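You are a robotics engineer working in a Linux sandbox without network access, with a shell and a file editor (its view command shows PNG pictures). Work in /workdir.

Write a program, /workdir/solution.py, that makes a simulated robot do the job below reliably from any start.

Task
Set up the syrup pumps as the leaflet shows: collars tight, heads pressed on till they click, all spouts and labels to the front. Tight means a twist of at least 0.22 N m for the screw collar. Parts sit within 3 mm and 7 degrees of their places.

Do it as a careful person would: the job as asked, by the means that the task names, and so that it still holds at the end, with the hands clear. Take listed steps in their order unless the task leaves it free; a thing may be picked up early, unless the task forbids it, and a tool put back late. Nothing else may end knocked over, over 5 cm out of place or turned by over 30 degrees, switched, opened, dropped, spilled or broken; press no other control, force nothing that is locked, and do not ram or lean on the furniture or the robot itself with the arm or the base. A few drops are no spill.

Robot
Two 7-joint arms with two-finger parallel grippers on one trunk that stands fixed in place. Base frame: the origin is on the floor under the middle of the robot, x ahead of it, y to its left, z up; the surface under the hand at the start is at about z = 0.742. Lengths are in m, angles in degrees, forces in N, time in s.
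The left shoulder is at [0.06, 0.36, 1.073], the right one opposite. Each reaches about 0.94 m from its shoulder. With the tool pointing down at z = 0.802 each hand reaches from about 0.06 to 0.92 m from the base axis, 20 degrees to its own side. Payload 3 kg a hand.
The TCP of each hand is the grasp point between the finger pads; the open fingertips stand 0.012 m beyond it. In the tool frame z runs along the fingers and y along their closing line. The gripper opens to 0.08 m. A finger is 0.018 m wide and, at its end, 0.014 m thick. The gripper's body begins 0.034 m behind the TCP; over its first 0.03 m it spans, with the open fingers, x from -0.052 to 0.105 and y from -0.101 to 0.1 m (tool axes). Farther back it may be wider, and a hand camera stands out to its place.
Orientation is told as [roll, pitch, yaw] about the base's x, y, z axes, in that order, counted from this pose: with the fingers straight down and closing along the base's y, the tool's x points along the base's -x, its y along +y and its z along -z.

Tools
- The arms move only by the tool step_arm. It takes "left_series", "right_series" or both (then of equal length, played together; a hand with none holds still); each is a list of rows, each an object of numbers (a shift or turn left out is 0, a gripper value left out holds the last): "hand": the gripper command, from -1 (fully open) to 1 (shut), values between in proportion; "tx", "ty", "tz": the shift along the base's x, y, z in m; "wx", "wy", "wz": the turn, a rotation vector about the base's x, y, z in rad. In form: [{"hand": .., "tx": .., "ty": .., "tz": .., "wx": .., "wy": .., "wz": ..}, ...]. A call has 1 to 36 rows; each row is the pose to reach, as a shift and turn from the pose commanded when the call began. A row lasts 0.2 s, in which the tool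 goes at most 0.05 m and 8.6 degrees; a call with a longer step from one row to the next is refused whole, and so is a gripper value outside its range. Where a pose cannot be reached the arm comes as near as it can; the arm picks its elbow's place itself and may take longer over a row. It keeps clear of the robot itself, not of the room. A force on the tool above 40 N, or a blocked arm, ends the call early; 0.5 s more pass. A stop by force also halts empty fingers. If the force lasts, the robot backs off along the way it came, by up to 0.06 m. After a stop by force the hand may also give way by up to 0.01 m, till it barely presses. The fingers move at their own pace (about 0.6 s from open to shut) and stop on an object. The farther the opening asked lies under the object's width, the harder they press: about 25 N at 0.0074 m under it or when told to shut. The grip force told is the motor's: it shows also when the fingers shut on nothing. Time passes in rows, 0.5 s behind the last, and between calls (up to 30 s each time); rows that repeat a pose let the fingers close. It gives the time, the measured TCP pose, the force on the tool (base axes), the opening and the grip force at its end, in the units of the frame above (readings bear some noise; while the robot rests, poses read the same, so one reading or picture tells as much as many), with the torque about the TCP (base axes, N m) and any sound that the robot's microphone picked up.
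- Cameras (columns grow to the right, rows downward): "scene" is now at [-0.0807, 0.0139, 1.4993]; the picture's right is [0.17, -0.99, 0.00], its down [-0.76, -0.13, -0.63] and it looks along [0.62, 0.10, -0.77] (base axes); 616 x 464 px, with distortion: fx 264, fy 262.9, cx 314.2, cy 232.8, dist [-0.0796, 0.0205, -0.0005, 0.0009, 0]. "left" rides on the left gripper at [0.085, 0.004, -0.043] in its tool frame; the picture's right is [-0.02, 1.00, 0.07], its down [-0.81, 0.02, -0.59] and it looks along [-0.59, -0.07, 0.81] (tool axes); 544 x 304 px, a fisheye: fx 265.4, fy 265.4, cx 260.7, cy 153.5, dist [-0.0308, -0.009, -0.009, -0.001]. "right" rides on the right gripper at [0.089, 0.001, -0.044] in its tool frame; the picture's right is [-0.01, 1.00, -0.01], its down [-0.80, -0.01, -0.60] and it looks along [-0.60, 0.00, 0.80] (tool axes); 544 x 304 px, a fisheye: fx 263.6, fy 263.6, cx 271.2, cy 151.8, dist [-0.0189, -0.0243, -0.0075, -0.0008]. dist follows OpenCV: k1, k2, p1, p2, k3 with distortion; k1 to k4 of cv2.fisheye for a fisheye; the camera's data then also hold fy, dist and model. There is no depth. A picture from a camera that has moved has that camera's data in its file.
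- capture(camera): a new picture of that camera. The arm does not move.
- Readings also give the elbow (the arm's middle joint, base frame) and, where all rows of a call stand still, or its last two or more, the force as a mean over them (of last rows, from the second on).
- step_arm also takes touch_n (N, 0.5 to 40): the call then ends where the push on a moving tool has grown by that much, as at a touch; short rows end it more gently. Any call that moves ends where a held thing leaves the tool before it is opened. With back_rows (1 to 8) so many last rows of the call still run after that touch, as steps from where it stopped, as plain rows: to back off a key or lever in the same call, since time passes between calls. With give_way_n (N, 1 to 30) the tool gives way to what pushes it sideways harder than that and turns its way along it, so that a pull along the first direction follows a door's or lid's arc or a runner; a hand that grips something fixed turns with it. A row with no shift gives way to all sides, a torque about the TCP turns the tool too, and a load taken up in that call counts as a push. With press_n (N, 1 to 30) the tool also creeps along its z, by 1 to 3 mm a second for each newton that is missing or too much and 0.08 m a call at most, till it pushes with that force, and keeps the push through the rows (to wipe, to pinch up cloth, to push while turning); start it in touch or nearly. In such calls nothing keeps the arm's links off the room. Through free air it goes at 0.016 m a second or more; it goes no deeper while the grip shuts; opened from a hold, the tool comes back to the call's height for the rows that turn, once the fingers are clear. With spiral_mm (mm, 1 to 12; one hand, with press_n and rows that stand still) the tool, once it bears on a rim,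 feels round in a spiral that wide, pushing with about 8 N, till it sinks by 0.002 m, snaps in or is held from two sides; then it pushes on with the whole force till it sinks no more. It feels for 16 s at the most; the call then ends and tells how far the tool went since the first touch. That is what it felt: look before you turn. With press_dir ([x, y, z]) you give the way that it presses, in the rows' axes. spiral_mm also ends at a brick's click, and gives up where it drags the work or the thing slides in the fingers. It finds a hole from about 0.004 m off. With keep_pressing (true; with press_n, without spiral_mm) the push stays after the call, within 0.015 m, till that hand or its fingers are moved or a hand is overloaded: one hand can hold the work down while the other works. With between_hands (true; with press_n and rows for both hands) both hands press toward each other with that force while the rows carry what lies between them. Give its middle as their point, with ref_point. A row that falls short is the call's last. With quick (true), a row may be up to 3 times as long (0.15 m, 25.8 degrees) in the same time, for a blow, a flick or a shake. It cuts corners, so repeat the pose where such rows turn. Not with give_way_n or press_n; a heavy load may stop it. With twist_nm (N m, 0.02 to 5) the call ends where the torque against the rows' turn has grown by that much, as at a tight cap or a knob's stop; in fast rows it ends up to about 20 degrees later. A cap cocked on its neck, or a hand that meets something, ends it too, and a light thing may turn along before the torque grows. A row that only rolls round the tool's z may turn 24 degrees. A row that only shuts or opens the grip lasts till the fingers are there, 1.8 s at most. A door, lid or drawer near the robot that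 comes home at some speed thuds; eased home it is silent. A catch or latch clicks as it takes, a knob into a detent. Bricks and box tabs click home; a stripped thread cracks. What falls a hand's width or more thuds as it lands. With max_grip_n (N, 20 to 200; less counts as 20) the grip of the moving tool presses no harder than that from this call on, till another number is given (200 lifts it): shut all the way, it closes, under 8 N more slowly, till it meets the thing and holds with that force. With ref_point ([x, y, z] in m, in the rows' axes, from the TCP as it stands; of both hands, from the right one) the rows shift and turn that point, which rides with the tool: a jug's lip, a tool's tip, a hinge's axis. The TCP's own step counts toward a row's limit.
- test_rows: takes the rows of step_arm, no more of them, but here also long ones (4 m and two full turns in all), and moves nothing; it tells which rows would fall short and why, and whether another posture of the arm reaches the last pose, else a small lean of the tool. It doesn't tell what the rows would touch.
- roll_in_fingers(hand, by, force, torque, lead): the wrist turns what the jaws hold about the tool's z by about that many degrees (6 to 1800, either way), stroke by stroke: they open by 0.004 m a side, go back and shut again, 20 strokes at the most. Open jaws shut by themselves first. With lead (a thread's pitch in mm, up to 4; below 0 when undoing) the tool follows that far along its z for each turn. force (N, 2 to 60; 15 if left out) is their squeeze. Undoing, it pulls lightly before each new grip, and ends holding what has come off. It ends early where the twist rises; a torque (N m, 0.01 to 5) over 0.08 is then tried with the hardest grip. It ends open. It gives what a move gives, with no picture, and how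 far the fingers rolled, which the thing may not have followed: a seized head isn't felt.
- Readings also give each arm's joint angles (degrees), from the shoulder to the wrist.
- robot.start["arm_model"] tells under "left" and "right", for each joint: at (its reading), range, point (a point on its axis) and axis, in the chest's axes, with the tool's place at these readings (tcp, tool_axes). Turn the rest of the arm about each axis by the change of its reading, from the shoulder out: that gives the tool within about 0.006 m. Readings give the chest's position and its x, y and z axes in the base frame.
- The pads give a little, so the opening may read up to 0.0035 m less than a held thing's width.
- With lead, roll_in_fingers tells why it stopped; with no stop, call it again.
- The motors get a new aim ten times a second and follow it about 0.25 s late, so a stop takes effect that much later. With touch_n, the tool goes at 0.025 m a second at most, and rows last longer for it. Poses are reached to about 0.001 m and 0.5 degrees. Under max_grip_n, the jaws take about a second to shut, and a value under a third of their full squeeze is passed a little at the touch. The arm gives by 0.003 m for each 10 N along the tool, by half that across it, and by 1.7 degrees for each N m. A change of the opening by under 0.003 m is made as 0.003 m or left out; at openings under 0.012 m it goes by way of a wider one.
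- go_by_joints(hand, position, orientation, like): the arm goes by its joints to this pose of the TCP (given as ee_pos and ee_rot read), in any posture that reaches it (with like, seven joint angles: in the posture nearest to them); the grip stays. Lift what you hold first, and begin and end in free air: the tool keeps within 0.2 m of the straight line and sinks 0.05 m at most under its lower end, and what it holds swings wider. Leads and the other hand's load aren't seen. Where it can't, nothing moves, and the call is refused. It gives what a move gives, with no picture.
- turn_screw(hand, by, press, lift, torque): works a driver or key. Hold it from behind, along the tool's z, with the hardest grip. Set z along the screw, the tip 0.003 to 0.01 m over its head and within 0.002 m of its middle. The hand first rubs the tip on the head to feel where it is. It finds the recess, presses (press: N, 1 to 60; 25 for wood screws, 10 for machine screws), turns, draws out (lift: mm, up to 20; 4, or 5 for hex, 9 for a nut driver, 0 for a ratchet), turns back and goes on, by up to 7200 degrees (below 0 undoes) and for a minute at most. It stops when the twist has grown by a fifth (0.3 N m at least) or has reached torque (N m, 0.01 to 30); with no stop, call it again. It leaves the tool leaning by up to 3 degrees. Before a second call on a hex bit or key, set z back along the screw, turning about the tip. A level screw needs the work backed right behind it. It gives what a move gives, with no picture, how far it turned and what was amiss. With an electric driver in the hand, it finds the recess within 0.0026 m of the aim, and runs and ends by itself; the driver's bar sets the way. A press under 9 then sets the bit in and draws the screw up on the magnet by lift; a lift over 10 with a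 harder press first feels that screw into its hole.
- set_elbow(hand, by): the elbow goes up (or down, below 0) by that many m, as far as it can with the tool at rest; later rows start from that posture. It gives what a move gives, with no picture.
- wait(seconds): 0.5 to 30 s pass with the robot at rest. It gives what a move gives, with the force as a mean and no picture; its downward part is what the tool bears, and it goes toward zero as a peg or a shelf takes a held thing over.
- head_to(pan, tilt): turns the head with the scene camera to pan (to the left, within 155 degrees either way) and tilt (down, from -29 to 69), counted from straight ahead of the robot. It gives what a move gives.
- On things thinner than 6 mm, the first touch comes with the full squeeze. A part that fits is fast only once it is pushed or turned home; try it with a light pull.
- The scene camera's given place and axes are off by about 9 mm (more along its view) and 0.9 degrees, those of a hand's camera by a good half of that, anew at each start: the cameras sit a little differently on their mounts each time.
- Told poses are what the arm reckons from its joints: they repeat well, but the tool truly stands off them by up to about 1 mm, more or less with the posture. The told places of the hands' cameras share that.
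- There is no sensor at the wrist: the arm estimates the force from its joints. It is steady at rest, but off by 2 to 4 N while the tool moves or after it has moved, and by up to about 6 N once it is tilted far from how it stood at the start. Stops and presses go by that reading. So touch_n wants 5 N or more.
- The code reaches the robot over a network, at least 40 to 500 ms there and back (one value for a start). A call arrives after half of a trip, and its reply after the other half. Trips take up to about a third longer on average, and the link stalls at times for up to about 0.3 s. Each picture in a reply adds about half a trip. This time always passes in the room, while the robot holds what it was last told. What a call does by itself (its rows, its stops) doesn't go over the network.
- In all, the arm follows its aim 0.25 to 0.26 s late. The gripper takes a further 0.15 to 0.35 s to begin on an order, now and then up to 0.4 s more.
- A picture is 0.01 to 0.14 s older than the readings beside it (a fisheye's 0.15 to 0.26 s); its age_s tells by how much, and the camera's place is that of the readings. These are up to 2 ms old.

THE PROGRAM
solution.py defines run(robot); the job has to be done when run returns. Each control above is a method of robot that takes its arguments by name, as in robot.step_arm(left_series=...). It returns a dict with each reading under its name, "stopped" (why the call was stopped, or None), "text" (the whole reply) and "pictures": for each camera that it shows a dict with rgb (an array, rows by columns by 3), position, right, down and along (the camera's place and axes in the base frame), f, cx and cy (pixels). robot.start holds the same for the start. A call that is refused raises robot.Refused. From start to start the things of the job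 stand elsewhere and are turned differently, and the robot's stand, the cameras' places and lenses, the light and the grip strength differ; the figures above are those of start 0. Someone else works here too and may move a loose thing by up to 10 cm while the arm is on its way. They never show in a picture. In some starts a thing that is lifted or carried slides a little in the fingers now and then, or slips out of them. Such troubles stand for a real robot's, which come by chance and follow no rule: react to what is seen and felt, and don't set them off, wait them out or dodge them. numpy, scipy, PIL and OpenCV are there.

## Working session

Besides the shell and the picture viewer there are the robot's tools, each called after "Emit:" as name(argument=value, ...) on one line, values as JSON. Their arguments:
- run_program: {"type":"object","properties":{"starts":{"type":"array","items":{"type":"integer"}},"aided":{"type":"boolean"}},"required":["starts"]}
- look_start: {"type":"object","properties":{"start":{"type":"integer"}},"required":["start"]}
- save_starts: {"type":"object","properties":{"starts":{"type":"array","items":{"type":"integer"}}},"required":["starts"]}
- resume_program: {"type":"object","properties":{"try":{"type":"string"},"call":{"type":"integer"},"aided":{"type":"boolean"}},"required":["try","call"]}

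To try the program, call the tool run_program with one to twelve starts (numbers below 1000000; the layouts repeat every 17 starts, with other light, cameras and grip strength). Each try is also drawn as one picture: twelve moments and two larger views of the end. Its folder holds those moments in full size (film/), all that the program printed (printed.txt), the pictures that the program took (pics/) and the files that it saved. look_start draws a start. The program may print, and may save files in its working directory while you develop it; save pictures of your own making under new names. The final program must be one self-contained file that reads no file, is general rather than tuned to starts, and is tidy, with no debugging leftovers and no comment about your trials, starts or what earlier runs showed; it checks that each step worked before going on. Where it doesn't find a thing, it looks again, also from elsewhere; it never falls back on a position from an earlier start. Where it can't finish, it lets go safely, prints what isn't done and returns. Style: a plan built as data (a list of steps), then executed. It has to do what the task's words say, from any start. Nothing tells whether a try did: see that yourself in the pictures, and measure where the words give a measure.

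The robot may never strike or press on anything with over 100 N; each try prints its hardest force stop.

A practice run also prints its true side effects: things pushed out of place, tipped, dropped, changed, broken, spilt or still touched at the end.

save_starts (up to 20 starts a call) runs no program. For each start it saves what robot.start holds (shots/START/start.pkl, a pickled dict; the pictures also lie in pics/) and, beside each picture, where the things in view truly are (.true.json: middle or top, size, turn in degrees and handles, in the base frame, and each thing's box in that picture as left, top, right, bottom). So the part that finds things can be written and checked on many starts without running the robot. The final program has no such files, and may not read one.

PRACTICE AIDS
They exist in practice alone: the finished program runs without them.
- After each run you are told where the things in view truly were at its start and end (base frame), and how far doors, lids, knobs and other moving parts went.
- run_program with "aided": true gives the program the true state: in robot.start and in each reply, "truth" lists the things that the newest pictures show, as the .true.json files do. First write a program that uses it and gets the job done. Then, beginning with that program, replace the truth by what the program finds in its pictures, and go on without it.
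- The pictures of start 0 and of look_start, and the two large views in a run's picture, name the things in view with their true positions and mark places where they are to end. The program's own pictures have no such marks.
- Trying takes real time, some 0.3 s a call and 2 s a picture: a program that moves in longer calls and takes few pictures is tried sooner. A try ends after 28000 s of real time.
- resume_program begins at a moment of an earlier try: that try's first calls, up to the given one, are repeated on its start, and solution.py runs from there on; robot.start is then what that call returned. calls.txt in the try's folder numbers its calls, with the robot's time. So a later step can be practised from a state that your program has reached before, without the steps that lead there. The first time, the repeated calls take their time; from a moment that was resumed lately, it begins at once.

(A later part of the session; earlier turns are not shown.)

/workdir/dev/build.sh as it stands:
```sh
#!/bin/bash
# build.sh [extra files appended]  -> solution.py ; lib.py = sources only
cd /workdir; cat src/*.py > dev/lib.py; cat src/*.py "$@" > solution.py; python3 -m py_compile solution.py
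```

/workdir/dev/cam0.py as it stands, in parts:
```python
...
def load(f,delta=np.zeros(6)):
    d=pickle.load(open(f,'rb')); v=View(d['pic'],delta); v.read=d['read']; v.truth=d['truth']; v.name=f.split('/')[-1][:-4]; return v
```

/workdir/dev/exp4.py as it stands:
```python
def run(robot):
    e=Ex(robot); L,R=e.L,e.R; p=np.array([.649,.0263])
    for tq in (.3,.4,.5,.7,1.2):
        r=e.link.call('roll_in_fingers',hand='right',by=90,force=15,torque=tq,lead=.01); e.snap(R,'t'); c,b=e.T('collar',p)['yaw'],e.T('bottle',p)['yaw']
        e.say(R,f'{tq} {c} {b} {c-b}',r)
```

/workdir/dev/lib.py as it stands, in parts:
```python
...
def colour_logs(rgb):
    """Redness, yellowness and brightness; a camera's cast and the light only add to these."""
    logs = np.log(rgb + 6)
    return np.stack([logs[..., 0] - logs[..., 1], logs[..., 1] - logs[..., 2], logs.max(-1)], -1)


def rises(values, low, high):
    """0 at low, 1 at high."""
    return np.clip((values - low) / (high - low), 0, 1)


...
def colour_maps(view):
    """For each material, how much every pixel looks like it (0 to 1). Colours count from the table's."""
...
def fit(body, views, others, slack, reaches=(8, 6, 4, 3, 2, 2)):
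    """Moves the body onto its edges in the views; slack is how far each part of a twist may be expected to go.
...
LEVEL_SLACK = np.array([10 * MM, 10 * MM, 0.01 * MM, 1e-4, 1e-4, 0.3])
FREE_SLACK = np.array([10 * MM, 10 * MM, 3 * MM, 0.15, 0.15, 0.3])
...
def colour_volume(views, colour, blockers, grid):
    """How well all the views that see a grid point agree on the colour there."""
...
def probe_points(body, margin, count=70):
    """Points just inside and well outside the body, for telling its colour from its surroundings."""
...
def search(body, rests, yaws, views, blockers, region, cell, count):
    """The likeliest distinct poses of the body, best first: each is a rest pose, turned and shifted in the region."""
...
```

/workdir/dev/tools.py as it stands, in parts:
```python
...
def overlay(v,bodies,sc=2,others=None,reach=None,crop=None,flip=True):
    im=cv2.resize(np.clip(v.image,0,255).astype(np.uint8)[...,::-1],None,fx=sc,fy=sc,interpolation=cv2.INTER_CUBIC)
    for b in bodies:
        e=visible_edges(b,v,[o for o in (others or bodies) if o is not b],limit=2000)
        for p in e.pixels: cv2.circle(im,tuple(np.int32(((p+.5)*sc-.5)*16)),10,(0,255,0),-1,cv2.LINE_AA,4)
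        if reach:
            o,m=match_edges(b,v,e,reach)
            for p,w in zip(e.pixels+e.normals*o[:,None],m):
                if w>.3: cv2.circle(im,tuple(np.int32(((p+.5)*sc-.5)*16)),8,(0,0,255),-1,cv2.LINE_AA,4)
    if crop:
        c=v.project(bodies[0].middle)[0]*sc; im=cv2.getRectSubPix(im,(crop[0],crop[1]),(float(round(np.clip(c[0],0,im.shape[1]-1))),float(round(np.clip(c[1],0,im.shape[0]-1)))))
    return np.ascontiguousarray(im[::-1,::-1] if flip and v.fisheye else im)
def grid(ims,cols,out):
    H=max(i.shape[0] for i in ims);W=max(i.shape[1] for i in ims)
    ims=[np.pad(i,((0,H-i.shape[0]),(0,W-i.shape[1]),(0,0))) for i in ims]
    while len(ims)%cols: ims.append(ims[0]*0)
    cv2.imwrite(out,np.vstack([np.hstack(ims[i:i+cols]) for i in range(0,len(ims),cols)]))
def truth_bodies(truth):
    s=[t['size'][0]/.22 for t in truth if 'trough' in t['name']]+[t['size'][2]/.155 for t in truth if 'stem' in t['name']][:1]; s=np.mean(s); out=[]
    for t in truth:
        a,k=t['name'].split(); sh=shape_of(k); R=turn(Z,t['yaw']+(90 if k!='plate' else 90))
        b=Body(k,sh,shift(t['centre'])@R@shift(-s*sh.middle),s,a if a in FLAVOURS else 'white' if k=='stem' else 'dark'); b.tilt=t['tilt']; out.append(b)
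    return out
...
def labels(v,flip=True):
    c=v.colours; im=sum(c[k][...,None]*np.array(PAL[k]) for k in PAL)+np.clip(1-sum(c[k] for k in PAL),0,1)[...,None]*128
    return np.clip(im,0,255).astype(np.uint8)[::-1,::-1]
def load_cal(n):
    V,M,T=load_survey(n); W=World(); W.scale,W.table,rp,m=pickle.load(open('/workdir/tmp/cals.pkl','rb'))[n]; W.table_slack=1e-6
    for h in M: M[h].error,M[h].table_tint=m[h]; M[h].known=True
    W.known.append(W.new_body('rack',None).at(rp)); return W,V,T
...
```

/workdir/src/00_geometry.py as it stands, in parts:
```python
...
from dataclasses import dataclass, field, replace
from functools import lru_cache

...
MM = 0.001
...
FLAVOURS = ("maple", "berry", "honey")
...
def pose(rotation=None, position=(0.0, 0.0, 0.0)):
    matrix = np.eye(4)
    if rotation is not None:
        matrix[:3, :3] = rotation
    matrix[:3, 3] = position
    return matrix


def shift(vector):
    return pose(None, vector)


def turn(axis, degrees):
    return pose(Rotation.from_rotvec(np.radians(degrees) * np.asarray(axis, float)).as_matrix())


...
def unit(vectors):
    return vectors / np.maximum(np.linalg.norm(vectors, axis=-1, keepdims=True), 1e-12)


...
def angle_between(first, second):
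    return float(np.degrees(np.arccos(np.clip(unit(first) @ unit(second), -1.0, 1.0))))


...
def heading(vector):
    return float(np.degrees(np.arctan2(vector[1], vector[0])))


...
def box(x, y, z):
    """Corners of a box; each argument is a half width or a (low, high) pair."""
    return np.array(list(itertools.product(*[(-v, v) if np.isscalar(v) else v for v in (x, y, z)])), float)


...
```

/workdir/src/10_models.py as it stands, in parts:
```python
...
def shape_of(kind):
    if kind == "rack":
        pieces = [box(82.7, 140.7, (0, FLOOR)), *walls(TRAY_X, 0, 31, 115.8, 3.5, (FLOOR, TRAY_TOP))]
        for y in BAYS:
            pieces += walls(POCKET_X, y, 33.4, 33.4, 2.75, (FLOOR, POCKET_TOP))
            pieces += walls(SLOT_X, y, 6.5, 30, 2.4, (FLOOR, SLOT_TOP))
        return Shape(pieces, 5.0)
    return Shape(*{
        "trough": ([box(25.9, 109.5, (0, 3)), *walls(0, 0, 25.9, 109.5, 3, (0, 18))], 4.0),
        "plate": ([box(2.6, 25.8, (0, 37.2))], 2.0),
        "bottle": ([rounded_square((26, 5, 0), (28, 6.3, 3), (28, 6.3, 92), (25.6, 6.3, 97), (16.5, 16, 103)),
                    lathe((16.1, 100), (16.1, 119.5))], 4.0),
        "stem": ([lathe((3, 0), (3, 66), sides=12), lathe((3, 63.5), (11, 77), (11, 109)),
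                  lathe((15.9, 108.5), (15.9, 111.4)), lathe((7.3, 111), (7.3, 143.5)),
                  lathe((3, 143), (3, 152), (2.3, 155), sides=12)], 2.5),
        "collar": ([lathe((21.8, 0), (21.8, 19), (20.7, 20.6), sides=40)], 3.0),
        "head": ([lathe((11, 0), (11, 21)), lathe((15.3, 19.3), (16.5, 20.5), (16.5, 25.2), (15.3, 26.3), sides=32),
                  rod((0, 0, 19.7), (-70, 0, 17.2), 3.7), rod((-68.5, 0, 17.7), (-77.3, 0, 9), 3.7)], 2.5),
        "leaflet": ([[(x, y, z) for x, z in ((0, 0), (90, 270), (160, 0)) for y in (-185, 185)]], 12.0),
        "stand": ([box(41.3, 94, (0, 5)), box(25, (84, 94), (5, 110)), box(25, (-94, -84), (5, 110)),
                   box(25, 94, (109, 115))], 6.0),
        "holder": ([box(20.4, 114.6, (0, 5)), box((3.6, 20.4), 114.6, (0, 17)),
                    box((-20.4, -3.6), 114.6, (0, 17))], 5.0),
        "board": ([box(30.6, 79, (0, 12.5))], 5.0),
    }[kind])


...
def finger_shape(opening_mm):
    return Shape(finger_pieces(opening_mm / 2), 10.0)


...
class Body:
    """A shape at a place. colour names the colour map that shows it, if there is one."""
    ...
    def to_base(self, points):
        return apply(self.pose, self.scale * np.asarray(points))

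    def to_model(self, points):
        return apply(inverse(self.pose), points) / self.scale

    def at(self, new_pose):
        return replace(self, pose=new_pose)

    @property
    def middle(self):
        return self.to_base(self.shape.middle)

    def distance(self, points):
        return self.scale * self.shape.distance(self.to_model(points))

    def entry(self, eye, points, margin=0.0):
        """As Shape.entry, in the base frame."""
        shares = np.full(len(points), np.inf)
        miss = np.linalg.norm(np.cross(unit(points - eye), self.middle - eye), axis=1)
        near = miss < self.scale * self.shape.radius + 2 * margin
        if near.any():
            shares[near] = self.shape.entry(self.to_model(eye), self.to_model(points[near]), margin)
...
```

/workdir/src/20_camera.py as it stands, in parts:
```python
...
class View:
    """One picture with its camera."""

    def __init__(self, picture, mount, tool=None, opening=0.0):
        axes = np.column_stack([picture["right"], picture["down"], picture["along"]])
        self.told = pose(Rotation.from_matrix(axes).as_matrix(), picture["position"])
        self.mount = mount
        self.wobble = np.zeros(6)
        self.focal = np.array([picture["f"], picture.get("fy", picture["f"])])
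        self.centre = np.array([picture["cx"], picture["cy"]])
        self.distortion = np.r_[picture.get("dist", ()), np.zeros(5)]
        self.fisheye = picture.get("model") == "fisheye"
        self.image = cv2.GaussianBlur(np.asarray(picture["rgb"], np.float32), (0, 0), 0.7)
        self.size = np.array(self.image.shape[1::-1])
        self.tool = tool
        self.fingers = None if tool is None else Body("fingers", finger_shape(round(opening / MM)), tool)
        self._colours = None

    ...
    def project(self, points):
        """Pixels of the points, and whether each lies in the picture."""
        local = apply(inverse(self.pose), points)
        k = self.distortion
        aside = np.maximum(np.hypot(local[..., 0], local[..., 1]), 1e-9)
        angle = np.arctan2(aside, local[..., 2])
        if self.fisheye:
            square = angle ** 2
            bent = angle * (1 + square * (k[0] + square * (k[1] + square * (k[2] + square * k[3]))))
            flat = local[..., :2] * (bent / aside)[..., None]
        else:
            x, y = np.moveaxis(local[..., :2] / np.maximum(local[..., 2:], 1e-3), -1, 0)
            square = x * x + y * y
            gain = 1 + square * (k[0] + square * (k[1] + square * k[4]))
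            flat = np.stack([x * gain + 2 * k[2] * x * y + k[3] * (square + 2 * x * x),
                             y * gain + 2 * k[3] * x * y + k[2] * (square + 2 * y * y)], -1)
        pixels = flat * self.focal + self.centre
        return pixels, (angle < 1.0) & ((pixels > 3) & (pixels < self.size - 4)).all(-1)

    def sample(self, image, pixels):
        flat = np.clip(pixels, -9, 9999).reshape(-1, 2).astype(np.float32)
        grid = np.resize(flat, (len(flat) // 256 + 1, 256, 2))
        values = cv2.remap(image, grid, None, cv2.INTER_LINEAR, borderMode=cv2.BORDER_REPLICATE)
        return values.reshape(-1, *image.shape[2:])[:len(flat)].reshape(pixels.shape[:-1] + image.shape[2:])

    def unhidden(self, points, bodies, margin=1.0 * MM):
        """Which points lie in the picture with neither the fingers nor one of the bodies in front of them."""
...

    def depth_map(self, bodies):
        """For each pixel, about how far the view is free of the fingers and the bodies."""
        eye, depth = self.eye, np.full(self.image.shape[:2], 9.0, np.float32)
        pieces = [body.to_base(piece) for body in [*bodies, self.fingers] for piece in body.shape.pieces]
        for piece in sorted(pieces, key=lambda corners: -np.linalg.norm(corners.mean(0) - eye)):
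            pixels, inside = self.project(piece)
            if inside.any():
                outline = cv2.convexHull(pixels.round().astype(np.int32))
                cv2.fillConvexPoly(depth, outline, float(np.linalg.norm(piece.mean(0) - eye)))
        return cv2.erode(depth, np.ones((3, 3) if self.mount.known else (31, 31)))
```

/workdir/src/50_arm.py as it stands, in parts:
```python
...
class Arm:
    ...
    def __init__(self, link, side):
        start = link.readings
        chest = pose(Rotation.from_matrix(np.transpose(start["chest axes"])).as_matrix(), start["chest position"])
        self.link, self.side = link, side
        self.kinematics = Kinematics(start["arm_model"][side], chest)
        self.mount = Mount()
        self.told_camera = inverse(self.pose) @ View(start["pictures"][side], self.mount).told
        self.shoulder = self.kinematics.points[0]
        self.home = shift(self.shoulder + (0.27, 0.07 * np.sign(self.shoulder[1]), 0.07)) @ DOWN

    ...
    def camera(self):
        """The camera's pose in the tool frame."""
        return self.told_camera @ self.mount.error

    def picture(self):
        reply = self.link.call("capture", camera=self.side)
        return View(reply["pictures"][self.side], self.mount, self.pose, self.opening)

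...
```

View /workdir/tmp/a.png

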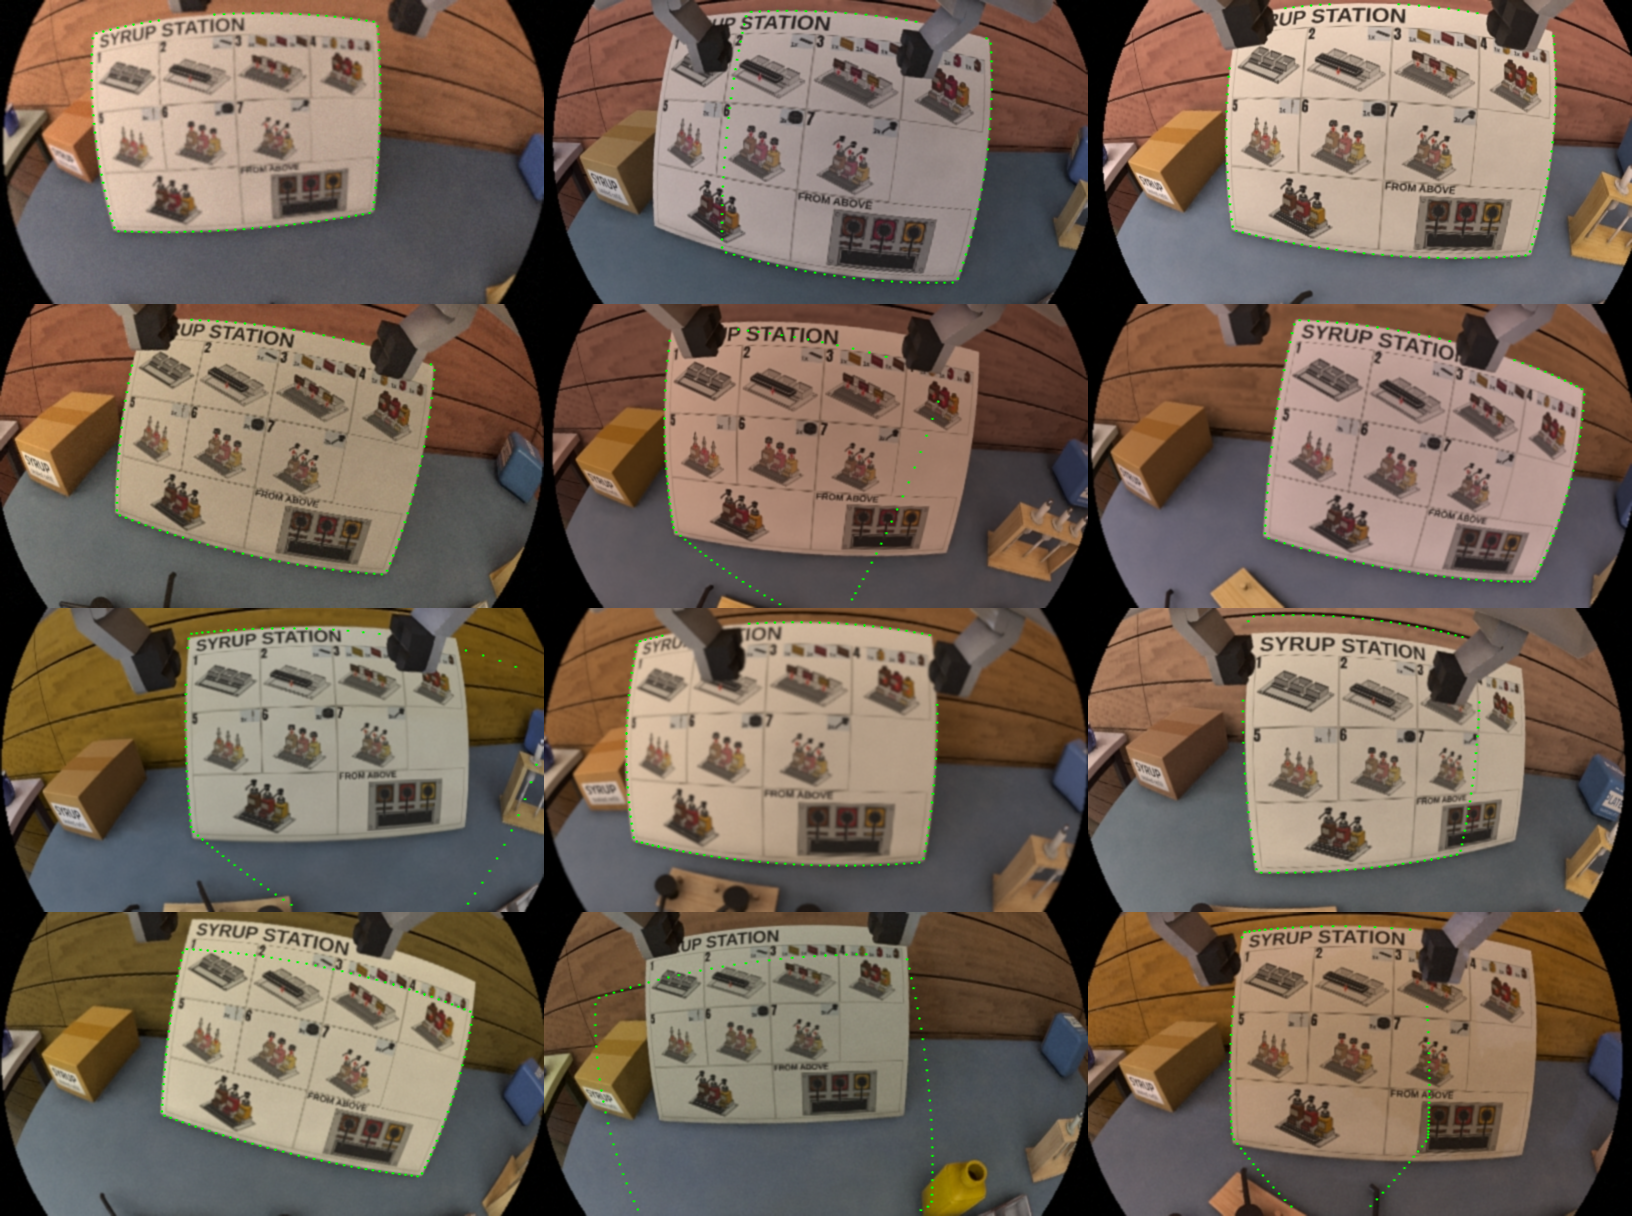

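```bash
cd /workdir && python3 - <<'E'
s=open('src/10_models.py').read()
s=s.replace("""        "leaflet": ([[(x, y, z) for x, z in ((0, 0), (90, 270), (160, 0)) for y in (-185, 185)]], 12.0),
""","""        "leaflet": ([[(x, y, z) for x, z in ((0, 0), (144, 265), (170, 0)) for y in (-210, 210)]], 12.0),
        "leaflet foot": ([box((0, 40), 210, (0, 6))], 8.0),
""")
open('src/10_models.py','w').write(s)
s=open('src/20_camera.py').read()
a=s.index("    def __init__(self, picture"); b=s.index("    @property\n    def pose")
s=s[:a]+'''    def __init__(self, picture, mount, tool, opening):
        axes = np.column_stack([picture["right"], picture["down"], picture["along"]])
        self.told = pose(Rotation.from_matrix(axes).as_matrix(), picture["position"])
        self.mount = mount
        self.wobble = np.zeros(6)
        self.focal = np.array([picture["f"], picture["fy"]])
        self.centre = np.array([picture["cx"], picture["cy"]])
        self.distortion = picture["dist"]
        self.image = cv2.GaussianBlur(np.asarray(picture["rgb"], np.float32), (0, 0), 0.7)
        self.size = np.array(self.image.shape[1::-1])
        self.fingers = Body("fingers", finger_shape(round(opening / MM)), tool)

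'''+s[b:]
s=s.replace('''    @property
    def colours(self):
        if self._colours is None:
            self._colours = colour_maps(self)
        return self._colours
''','''    @cached_property
    def colours(self):
        return colour_maps(self)
''').replace('"""One picture with its camera."""','"""One picture of a hand\'s fisheye camera."""')
a=s.index("        if self.fisheye:"); b=s.index("        return pixels, (angle")
s=s[:a]+'''        square = angle ** 2
        bent = angle * (1 + square * (k[0] + square * (k[1] + square * (k[2] + square * k[3]))))
        pixels = local[..., :2] * (bent / aside)[..., None] * self.focal + self.centre
'''+s[b:]
a=s.index("    def depth_map")
s=s[:a]+'''    def depth_map(self, bodies, colour):
        """For each pixel, how far off it can show something new of this colour, given the fingers and the bodies."""
        depth = np.full(self.image.shape[:2], 9.0, np.float32)
        pieces = [(0 if LOOKS_LIKE.get(body.kind, body.colour) == colour else
                   np.linalg.norm(piece - self.eye, axis=1).max(), piece)
                  for body in [*bodies, self.fingers] for piece in map(body.to_base, body.shape.pieces)]
        for distance, piece in sorted(pieces, key=lambda entry: -entry[0]):
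            pixels, inside = self.project(piece)
            if inside.any():
                cv2.fillConvexPoly(depth, cv2.convexHull(pixels.round().astype(np.int32)), float(distance))
        return cv2.erode(depth, np.ones((5, 5) if self.mount.known else (31, 31)))


LOOKS_LIKE = {"rack": "white", "leaflet": "white"}

'''
open('src/20_camera.py','w').write(s)
s=open('src/00_geometry.py').read().replace("import lru_cache","import cached_property, lru_cache"); open('src/00_geometry.py','w').write(s)
s=open('src/50_arm.py').read().replace('View(start["pictures"][side], self.mount).told','View(start["pictures"][side], self.mount, self.pose, 0).told'); open('src/50_arm.py','w').write(s)
s=open('dev/tools.py').read().replace("flip and v.fisheye","flip"); open('dev/tools.py','w').write(s)
E
cat > src/40_world.py <<'E'

# ---------------------------------------------------------------------------------------------- the work area

NOMINAL_TABLE = 0.742
WORK_AREA = np.array([(0.2, -0.62), (1.02, 0.8)])

# For each kind: the search grid (mm), the yaws to try, and the ways it can rest as (roll, pitch, mm above the table).
SEARCHES = {
    "rack": (8, range(-88, 92, 4), [(0, 0, 0)]),
    "leaflet foot": (8, range(-45, 48, 3), [(0, 0, 0)]),
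    "stand": (8, range(-90, 90, 5), [(0, 0, 0)]),
    "holder": (5, range(-90, 90, 3), [(0, 0, 0)]),
    "board": (6, range(-90, 90, 5), [(0, 0, 0)]),
    "trough": (4, range(-90, 90, 3), [(0, 0, 0)]),
    "plate": (3, range(-90, 90, 10), [(0, 0, 5), (0, 90, 0), (0, 90, 15)]),
    "bottle": (6, range(0, 360, 10), [(0, 0, 0), (0, 90, 0)]),
    "stem": (4, range(0, 360, 6), [(0, 0, 6), (0, 83, 0), (0, 105, 0)]),
    "collar": (4, range(0, 180, 15), [(0, 0, 0), (0, 90, 0)]),
    "head": (3, range(0, 360, 5), [(0, 0, 0), (0, 0, 12), (0, 15, 0), (0, 15, 12), (0, -12, 12),
                                   (75, 0, 0), (-75, 0, 0), (180, 0, 0)]),
}

# Where the print is on the front face and a plain patch to compare it with (heights), the half width of both,
# how many faces are alike but for the print, and how much paler than the plain patch it looks.
PRINTS = {"bottle": ((52, 80), (25, 42), 17, 4, 0.6), "plate": ((16, 24), (30, 34), 17, 2, 0.3)}


class World:
    """What is known of the table and the things on it."""

    def __init__(self):
        self.table, self.table_slack, self.scale = NOMINAL_TABLE, 10 * MM, 0.97
        self.known = []

    def bodies(self, *kinds, but=()):
        return [body for body in self.known if (not kinds or body.kind in kinds) and body not in but]

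    def new_body(self, kind, colour):
        return Body(kind, shape_of(kind), shift(self.table * Z), self.scale, colour)

    def resize(self, factor, rise):
        for body in self.known:
            body.scale *= factor
            body.pose = shift(((body.pose[2, 3] - self.table) * (factor - 1) + rise) * Z) @ body.pose
        self.scale *= factor
        self.table += rise

    def resting(self, body, roll, pitch, height):
        """The body's pose when it rests this way over the base's origin."""
        tipped = body.at(turn(Y, pitch) @ turn(X, roll))
        lowest = tipped.to_base(body.shape.corners)[:, 2].min()
        return shift((*-tipped.middle[:2], self.table + height * MM * body.scale - lowest)) @ tipped.pose

    def candidates(self, body, views, region, count):
        cell, yaws, rests = SEARCHES[body.kind]
        rests = [self.resting(body, *rest) for rest in rests]
        found = search(body, rests, yaws, views, self.bodies(but=[body]), region, cell * MM, count)
        return [body.at(place) for score, place in found if score > 0.5 * found[0][0]]

    def find(self, body, views, region=WORK_AREA):
        """Moves the body to where the views show it best within the region; returns whether they show it at all."""
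        others = self.bodies(but=[body])
        best = FOUND
        for trial in self.candidates(body, views, region, 8):
            near = nearest_views(views, trial, others)
            merit = fit(trial, near, others, FREE_SLACK) * colour_contrast(trial, near, others)
            inner = probe_points(trial, 6 * MM)[0]
            if merit > best and all(np.mean(other.distance(inner) < -1 * MM) < 0.2 for other in others):
                best, body.pose = merit, trial.pose
        body.merit = best
        return best > FOUND

    def find_leaflet(self, views):
        """The leaflet stands behind the rack and has a size of its own."""
        region = np.array([(self.bodies("rack")[0].pose[0, 3] + 0.05, -0.3), (1.15, 0.8)])
        trials = [Body("leaflet", shape_of("leaflet"), foot.pose, scale, "metal")
                  for foot in self.candidates(self.new_body("leaflet foot", "metal"), views, region, 2)
                  for scale in np.arange(0.88, 1.14, 0.04)]
        merits = [fit(trial, nearest_views(views, trial, self.known), self.known, 4 * LEVEL_SLACK,
                      (24, 24, 16, 16, 10, 8)) for trial in trials]
        return trials[np.argmax(merits)] if trials and max(merits) > 0.2 else None

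    def face_front(self, body, views):
        """Turns the model's front to the printed face; returns whether the views tell which that is."""
        printed, plain, half, count, paleness = PRINTS[body.kind]
        patches = np.stack([np.stack(np.meshgrid(body.shape.low[0] / MM, np.linspace(-half, half, 18),
                                                 np.linspace(*heights, 6)), -1).reshape(-1, 3) * MM
                            for heights in (printed, plain)])
        faces = [body.at(body.pose @ turn(Z, angle)) for angle in range(0, 360, 360 // count)]
        scores = []
        for face in faces:
            total, weight = 0.5 * 0.2, 0.2
            for view, points in itertools.product(views, [face.to_base(patches)]):
                sight = view.eye - points[0].mean(0)
                seen = view.unhidden(points.reshape(-1, 3), self.bodies(but=[body]), 0.5 * MM).reshape(2, -1)
                clarity = (-unit(sight) @ face.pose[:3, 0] - 0.35) / np.linalg.norm(sight)
                if clarity > 0 and seen.mean(1).min() > 0.5:
                    logs = colour_logs(view.sample(view.image, view.project(points)[0])) - view.mount.table_tint
                    vivid = np.average(np.linalg.norm(logs[..., :2] - 0.1, axis=-1), 1, seen)
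                    total, weight = total + clarity * rises(1 - vivid[0] / vivid[1], 0, paleness), weight + clarity
            scores.append(total / weight)
        body.pose = faces[np.argmax(scores)].pose
        body.scores = np.round(sorted(scores), 2)
        return np.diff(sorted(scores))[-1] > 0.3


FOUND = 0.02


def nearest_views(views, body, others, count=6):
    points = body.to_base(body.shape.cloud[::len(body.shape.cloud) // 20])
    return sorted(views, key=lambda view: -view.unhidden(points, others).mean()
                  / np.linalg.norm(view.eye - body.middle))[:count]


def colour_contrast(body, views, others):
    """How much more the views show the body's colour within it than around it."""
    inner, around = colour_volume(views, body.colour, others, np.stack(probe_points(body, 8 * MM))).mean(1)
    return inner - around

E
dev/build.sh dev/exp_base.py dev/exp4.py
cat >> dev/tools.py <<'E'
def err(b,T):
    c=[t for t in T if t['name'].endswith(b.kind) and (b.colour not in FLAVOURS or b.colour in t['name'])]
    if not c: return None
    t=min(c,key=lambda t:np.linalg.norm(b.middle-t['centre'])); per={'trough':180,'stem':1e-9,'collar':1e-9}.get(b.kind,360)
    return np.r_[(b.middle-t['centre'])*1e3,(heading(-b.pose[:3,1])-t['yaw']+per/2)%per-per/2,angle_between(b.pose[:3,2],Z)-t['tilt']].round(1)
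E
cat > tmp/tf.py <<'E'
import sys; sys.path.insert(0,'dev')
from tools import *
for n in map(int,sys.argv[1:]):
    W,V,T=load_cal(n); t0=time.time(); lf=W.find_leaflet(V); 
    if lf: W.known.append(lf)
    o=[f'{n} leaf {lf and (lf.pose[:2,3].round(3),round(float(lf.scale*210)))}']; E={}
    for k,c in [('bottle',f) for f in FLAVOURS]+[(k,'wood') for k in('stand','holder','board')]+[('trough','dark')]+[('plate',f) for f in FLAVOURS]+[('stem','white')]*3+[('collar','dark')]*3+[('head','dark')]*3:
        b=W.new_body(k,c); ok=W.find(b,V); 
        if ok: W.known.append(b)
        else: o.append(f'MISS {k} {c}')
    for b in W.known[2:]:
        sure=b.kind not in PRINTS or W.face_front(b,V); e=err(b,T); E.setdefault(b.kind,[]).append(b.merit)
        if e is not None and (np.abs(e)>(2.5,2.5,2.5,4,5)).any() or not sure: o.append(f'\n   {b.colour} {b.kind} {e} m{b.merit:.2f} {getattr(b,"scores","")}')
    print(o[0],' '.join(f'{k[:3]}{min(v):.2f}' for k,v in E.items()),round(time.time()-t0),*o[1:],flush=True)
    pickle.dump([(b.kind,b.colour,b.pose,b.scale) for b in W.known],open(f'tmp/found{n}.pkl','wb'))
E
export OMP_NUM_THREADS=1 OPENBLAS_NUM_THREADS=1; python3 tmp/tf.py 34 35 36 23 24 25 > tmp/o1 & python3 tmp/tf.py 26 27 28 29 30 31 > tmp/o2; wait; cat tmp/o1 tmp/o2
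```

```text
Traceback (most recent call last):
  File "/workdir/tmp/tf.py", line 4, in <module>
    W,V,T=load_cal(n); t0=time.time(); lf=W.find_leaflet(V);
                                          ~~~~~~~~~~~~~~^^^
  File "/workdir/dev/lib.py", line 664, in find_leaflet
    for foot in self.candidates(self.new_body("leaflet foot", "metal"), views, region, 2)
                ~~~~~~~~~~~~~~~^^^^^^^^^^^^^^^^^^^^^^^^^^^^^^^^^^^^^^^^^^^^^^^^^^^^^^^^^^
  File "/workdir/dev/lib.py", line 644, in candidates
    found = search(body, rests, yaws, views, self.bodies(but=[body]), region, cell * MM, count)
  File "/workdir/dev/lib.py", line 572, in search
    volume = colour_volume(views, body.colour, blockers, grid)
  File "/workdir/dev/lib.py", line 543, in colour_volume
    maps = np.dstack([np.sqrt(view.colours[colour]), view.depth_map(blockers)])
                                                     ~~~~~~~~~~~~~~^^^^^^^^^^
TypeError: View.depth_map() missing 1 required positional argument: 'colour'
Traceback (most recent call last):
  File "/workdir/tmp/tf.py", line 4, in <module>
    W,V,T=load_cal(n); t0=time.time(); lf=W.find_leaflet(V);
                                          ~~~~~~~~~~~~~~^^^
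  File "/workdir/dev/lib.py", line 664, in find_leaflet
    for foot in self.candidates(self.new_body("leaflet foot", "metal"), views, region, 2)
                ~~~~~~~~~~~~~~~^^^^^^^^^^^^^^^^^^^^^^^^^^^^^^^^^^^^^^^^^^^^^^^^^^^^^^^^^^
  File "/workdir/dev/lib.py", line 644, in candidates
    found = search(body, rests, yaws, views, self.bodies(but=[body]), region, cell * MM, count)
  File "/workdir/dev/lib.py", line 572, in search
    volume = colour_volume(views, body.colour, blockers, grid)
  File "/workdir/dev/lib.py", line 543, in colour_volume
    maps = np.dstack([np.sqrt(view.colours[colour]), view.depth_map(blockers)])
                                                     ~~~~~~~~~~~~~~^^^^^^^^^^
TypeError: View.depth_map() missing 1 required positional argument: 'colour'
```

```bash
cd /workdir && sed -i 's/view.depth_map(blockers)/view.depth_map(blockers, colour)/' src/35_search.py && python3 - <<'E'
s=open('src/20_camera.py').read()
s=s.replace("0 if LOOKS_LIKE.get(body.kind, body.colour) == colour else","0 if colour in LOOKS_LIKE.get(body.kind, [body.colour]) else").replace('{"rack": "white", "leaflet": "white"}','{"rack": ("white", "metal"), "leaflet": ("white", "metal", "wood", "dark")}')
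open('src/20_camera.py','w').write(s)
E
cat > dev/par.sh <<'E'
#!/bin/bash
# par.sh script args... : splits args over two processes
export OMP_NUM_THREADS=1 OPENBLAS_NUM_THREADS=1; s=$1; shift; a=("$@"); h=$(( (${#a[@]}+1)/2 ))
python3 $s ${a[@]:0:$h} > tmp/o1 2>&1 & python3 $s ${a[@]:$h} > tmp/o2 2>&1; wait; cat tmp/o1; grep -q Traceback tmp/o1 || cat tmp/o2
E
chmod +x dev/par.sh; dev/build.sh dev/exp_base.py dev/exp4.py; dev/par.sh tmp/tf.py 34 35 36 23 24 25 26 27 28 29 30 31
```

```text
34 leaf (array([0.881, 0.228]), 202) bot0.08 sta0.35 hol0.20 boa0.41 tro0.14 pla0.07 ste0.05 col0.34 hea0.05 70 
   maple bottle [ 0.9  1.3 -0.3 -0.3  0.6] m0.08 [0.06 0.21 0.5  0.65] 
   berry bottle [0.8 0.4 1.2 0.1 0.2] m0.32 [0.02 0.18 0.42 0.5 ] 
   dark trough [ 3.2 -0.2 -0.4 -0.6  9.5] m0.14  
   berry plate [ 0.9  0.1 -0.1  0.1  1.2] m0.41 [0.56 0.81] 
   white stem [363.3 762.8 -67.4   0.   81.6] m0.08  
   white stem [344.  774.6 -53.2  -0.   99.9] m0.08  
   white stem [238.8 379.5 -75.    0.   87.2] m0.05  
   dark head [-268.9  -97.1   -5.2   56.5    3.6] m0.09  
   dark head [ 227.7 -168.5   -0.6  -10.5  174.1] m0.05 
35 leaf (array([0.893, 0.461]), 218) bot0.07 sta0.38 hol0.21 boa0.25 tro0.35 pla0.30 ste0.28 col0.38 hea0.07 66 
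   berry bottle [ 0.3 -1.  -0.5 90.1  0.2] m0.40 [0.05 0.18 0.5  0.5 ] 
   dark trough [ 2.8 -1.  -1.2  0.4  0.3] m0.35  
   maple plate [ 1.6  1.5 -1.5  1.1  2.4] m0.38 [0.09 0.32] 
   berry plate [ 1.9  0.6 -1.9  0.4  0.8] m0.33 [0.23 0.23] 
   dark head [ 284.3  171.7  -15.3 -172.5  174.7] m0.07 
36 leaf (array([0.749, 0.281]), 218) bot0.06 sta0.30 hol0.11 boa0.04 tro0.14 pla0.42 ste0.10 col0.39 hea0.15 69 
   maple bottle [ 1.  -0.1  0.7 -0.7  1.1] m0.11 [0.1  0.11 0.5  0.5 ] 
   dark trough [ 6.7 -0.1  5.4 -2.3  9.7] m0.14  
   honey plate [ 0.4 -0.3  1.6 -0.9  1.3] m0.42 [0.61 0.8 ] 
   white stem [-32.1 737.2 -56.4  -0.  100.9] m0.10  
   dark head [-123.7 -304.7  -14.5  115.4   74.2] m0.15 
23 leaf (array([0.795, 0.206]), 193) bot0.13 sta0.21 hol0.11 boa0.04 tro0.18 pla0.17 ste0.07 col0.24 hea0.28 64 MISS plate honey 
   maple bottle [ 0.6  0.3 -0.8 -1.2  0.5] m0.13 [0.02 0.18 0.5  0.79] 
   berry bottle [ 0.6  1.2  0.3 -0.1  0.6] m0.40 [0.02 0.11 0.5  0.51] 
   dark trough [ 0.6  0.1 -0.4 -0.3  6.3] m0.18  
   maple plate [   0.8    1.    -0.8 -179.7    1.3] m0.32 [0.5 0.5] 
   berry plate [  -0.     1.2   -1.4 -179.9    3.3] m0.17 [0.42 0.5 ] 
   white stem [399.6 576.1 -51.3  -0.  101.3] m0.07  
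   dark collar [-0.4  1.4 -1.9  0.   5.3] m0.33 
24 leaf (array([0.92 , 0.043]), 218) bot0.08 sta0.44 hol0.22 boa0.03 tro0.18 pla0.14 ste0.14 col0.37 hea0.06 62 
   maple bottle [ -1.4  -0.1  -0.6 -90.3   0.9] m0.23 [0.06 0.12 0.5  0.5 ] 
   honey bottle [-0.8 -0.7  0.3 -9.5  2.1] m0.08 [0.12 0.2  0.5  0.96] 
   dark trough [ 1.5 -0.8 -1.6  0.   8.6] m0.18  
   maple plate [   0.5    0.8   -1.5 -180.     1.8] m0.39 [0.18 0.5 ] 
   berry plate [  0.5   0.8  -0.9 179.9   1.6] m0.14 [0.12 0.49] 
   honey plate [-0.4  2.1  1.5 -2.8  2.7] m0.37 [0.6  0.63] 
   dark head [ 160.2 -262.9  -15.9  -22.9   84. ] m0.06 
25 leaf (array([0.874, 0.124]), 202) bot0.03 sta0.30 hol0.12 boa0.08 tro0.35 pla0.25 ste0.23 col0.33 hea0.26 63 
   maple bottle [470.9 258.9 -24.1 -18.7  86.1] m0.03 [0.06 0.5  0.5  0.5 ] 
   berry bottle [ 1.4 -0.2 -0.9  0.3  0.6] m0.23 [0.08 0.18 0.5  0.73] 
   maple plate [ 1.   0.1 -1.6  0.   1.6] m0.34 [0.23 0.49] 
   berry plate [ 0.6  0.1 -2.   0.2  1.4] m0.39 [0.39 0.61] 
   honey plate [1.3 0.7 0.1 0.  1.4] m0.25 [0.5  0.75]
26 leaf (array([0.739, 0.264]), 210) bot0.20 sta0.35 hol0.20 boa0.25 tro0.21 pla0.26 ste0.24 col0.37 hea0.28 69 
   maple bottle [ -1.3  -0.1   0.  -89.    0.8] m0.20 [0.07 0.09 0.5  0.5 ] 
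   honey bottle [-0.8  0.7  0.7  0.2  0.1] m0.32 [0.02 0.5  0.5  0.5 ] 
   dark trough [ 0.1  1.  -3.9  0.   5.9] m0.21  
   maple plate [ 0.8  0.3 -1.6 -0.4  0.6] m0.26 [0.5 0.7]
27 leaf (array([0.683, 0.513]), 227) bot0.12 sta0.26 hol0.23 boa0.19 tro0.27 pla0.32 ste0.05 col0.52 hea0.25 66 
   berry bottle [ 1.3  1.8 -1.  -4.9  2.5] m0.17 [0.05 0.5  0.5  0.61] 
   dark trough [ 2.9 -1.5 -0.5 -0.6  1.7] m0.27  
   berry plate [ 1.2  0.5 -0.   1.1  1.9] m0.32 [0.22 0.5 ] 
   white stem [ 18.9 397.7 -70.2   0.   86.7] m0.05 
28 leaf (array([0.837, 0.214]), 218) bot0.15 sta0.38 hol0.08 boa0.19 tro0.24 pla0.20 ste0.15 col0.46 hea0.38 67 MISS plate berry 
   berry bottle [-0.8 -1.2 -0.5 91.1  0.1] m0.35 [0.07 0.07 0.5  0.5 ] 
   maple plate [ -1.   -0.3  -1.4 179.8   5.4] m0.20 [0.12 0.5 ]
29 leaf (array([0.721, 0.356]), 218) bot0.19 sta0.02 hol0.19 boa0.08 tro0.13 pla0.25 ste0.06 col0.28 hea0.08 69 
   maple bottle [ 0.5  0.1 -0.1  0.9  0.9] m0.19 [0.05 0.13 0.5  0.5 ] 
   honey bottle [-0.3  0.   0.8 90.7  1.3] m0.23 [0.03 0.45 0.5  0.5 ] 
   dark trough [-0.6  0.6 -2.2  0.4  9.2] m0.13  
   maple plate [ 0.5  0.5 -2.   0.4  0.6] m0.43 [0.29 0.5 ] 
   berry plate [-0.1  0.6 -1.9  0.4  1.2] m0.41 [0.42 0.5 ] 
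   honey plate [1.2 0.3 0.8 0.7 1.2] m0.25 [0.31 0.5 ] 
   white stem [  7.8 866.8 -58.8  -0.  103. ] m0.09  
   dark head [-214.8 -209.2   -2.3 -106.6    4.5] m0.08 
30 leaf (array([0.823, 0.361]), 210) bot0.15 sta0.36 hol0.11 boa0.27 tro0.24 pla0.10 ste0.12 col0.40 hea0.33 64 
   maple bottle [ 0.2  0.4 -0.2 -0.7  0.5] m0.15 [0.04 0.5  0.5  0.71] 
   berry bottle [ 0.8 -0.2 -0.2 90.   0.9] m0.27 [0.06 0.5  0.5  0.5 ] 
   dark trough [ 0.3 -0.4 -3.4 -0.2  9.8] m0.24  
   berry plate [ 0.5 -1.3 -0.6 -0.9  2.2] m0.31 [0.25 0.52] 
   honey plate [-0.7 -1.5  0.2 -0.6  1. ] m0.10 [0.24 0.5 ] 
   white stem [112.5 820.9 -59.7  -0.   80. ] m0.12 
31 leaf (array([0.804, 0.386]), 218) bot0.03 sta0.25 hol0.26 boa0.14 tro0.28 pla0.24 ste0.18 col0.48 hea0.20 65 
   maple bottle [-5.1 -5.8 -0.3 28.1  4.2] m0.03 [0.15 0.5  0.5  0.93]
```

```bash
cd /workdir && cat > tmp/t.py <<'E'
import sys; sys.path.insert(0,'dev')
from tools import *
ims=[]
for n,k,c,i in [(34,'stem','white',1),(34,'head','dark',1),(25,'bottle','maple',0),(31,'bottle','maple',0),(23,'plate','honey',0),(24,'bottle','honey',0)]:
    W,V,T=load_cal(n); B=truth_bodies(T); b=[x for x in B if x.kind==k and x.colour==c][i]
    oth=[Body(kk,shape_of(kk),p,s,cc) for kk,cc,p,s in pickle.load(open(f'tmp/found{n}.pkl','rb')) if kk!=k]
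    near=nearest_views(V,b,oth); print(n,k,colour_contrast(b,near,oth),fit(b,near,oth,FREE_SLACK),colour_contrast(b,near,oth),max(np.mean(o.distance(probe_points(b,6*MM)[0])<-MM) for o in oth))
    for v in near[:5]:
        p=v.project(b.middle)[0]; 
        for im in(overlay(v,[],1,flip=False),labels(v)[::-1,::-1].copy()): ims.append(cv2.resize(cv2.getRectSubPix(im,(95,95),tuple(map(float,np.clip(p,40,v.size-40)))),None,fx=2,fy=2))
grid(ims,10,'tmp/a.png')
E
python3 tmp/t.py
```

```text
34 stem 0.13678335 0.3420587923480381 0.15837637 0.02857142857142857
34 head 0.22109067 0.4688322066582924 0.22952053 0.0
25 bottle 0.12544125 0.4767847066425235 0.12135283 0.0
31 bottle 0.3326889 0.4723547378696287 0.35677725 0.0
23 plate 0.5854366 0.4405266219952591 0.6026318 0.21428571428571427
24 bottle 0.16435875 0.3344389892410332 0.171753 0.0
```

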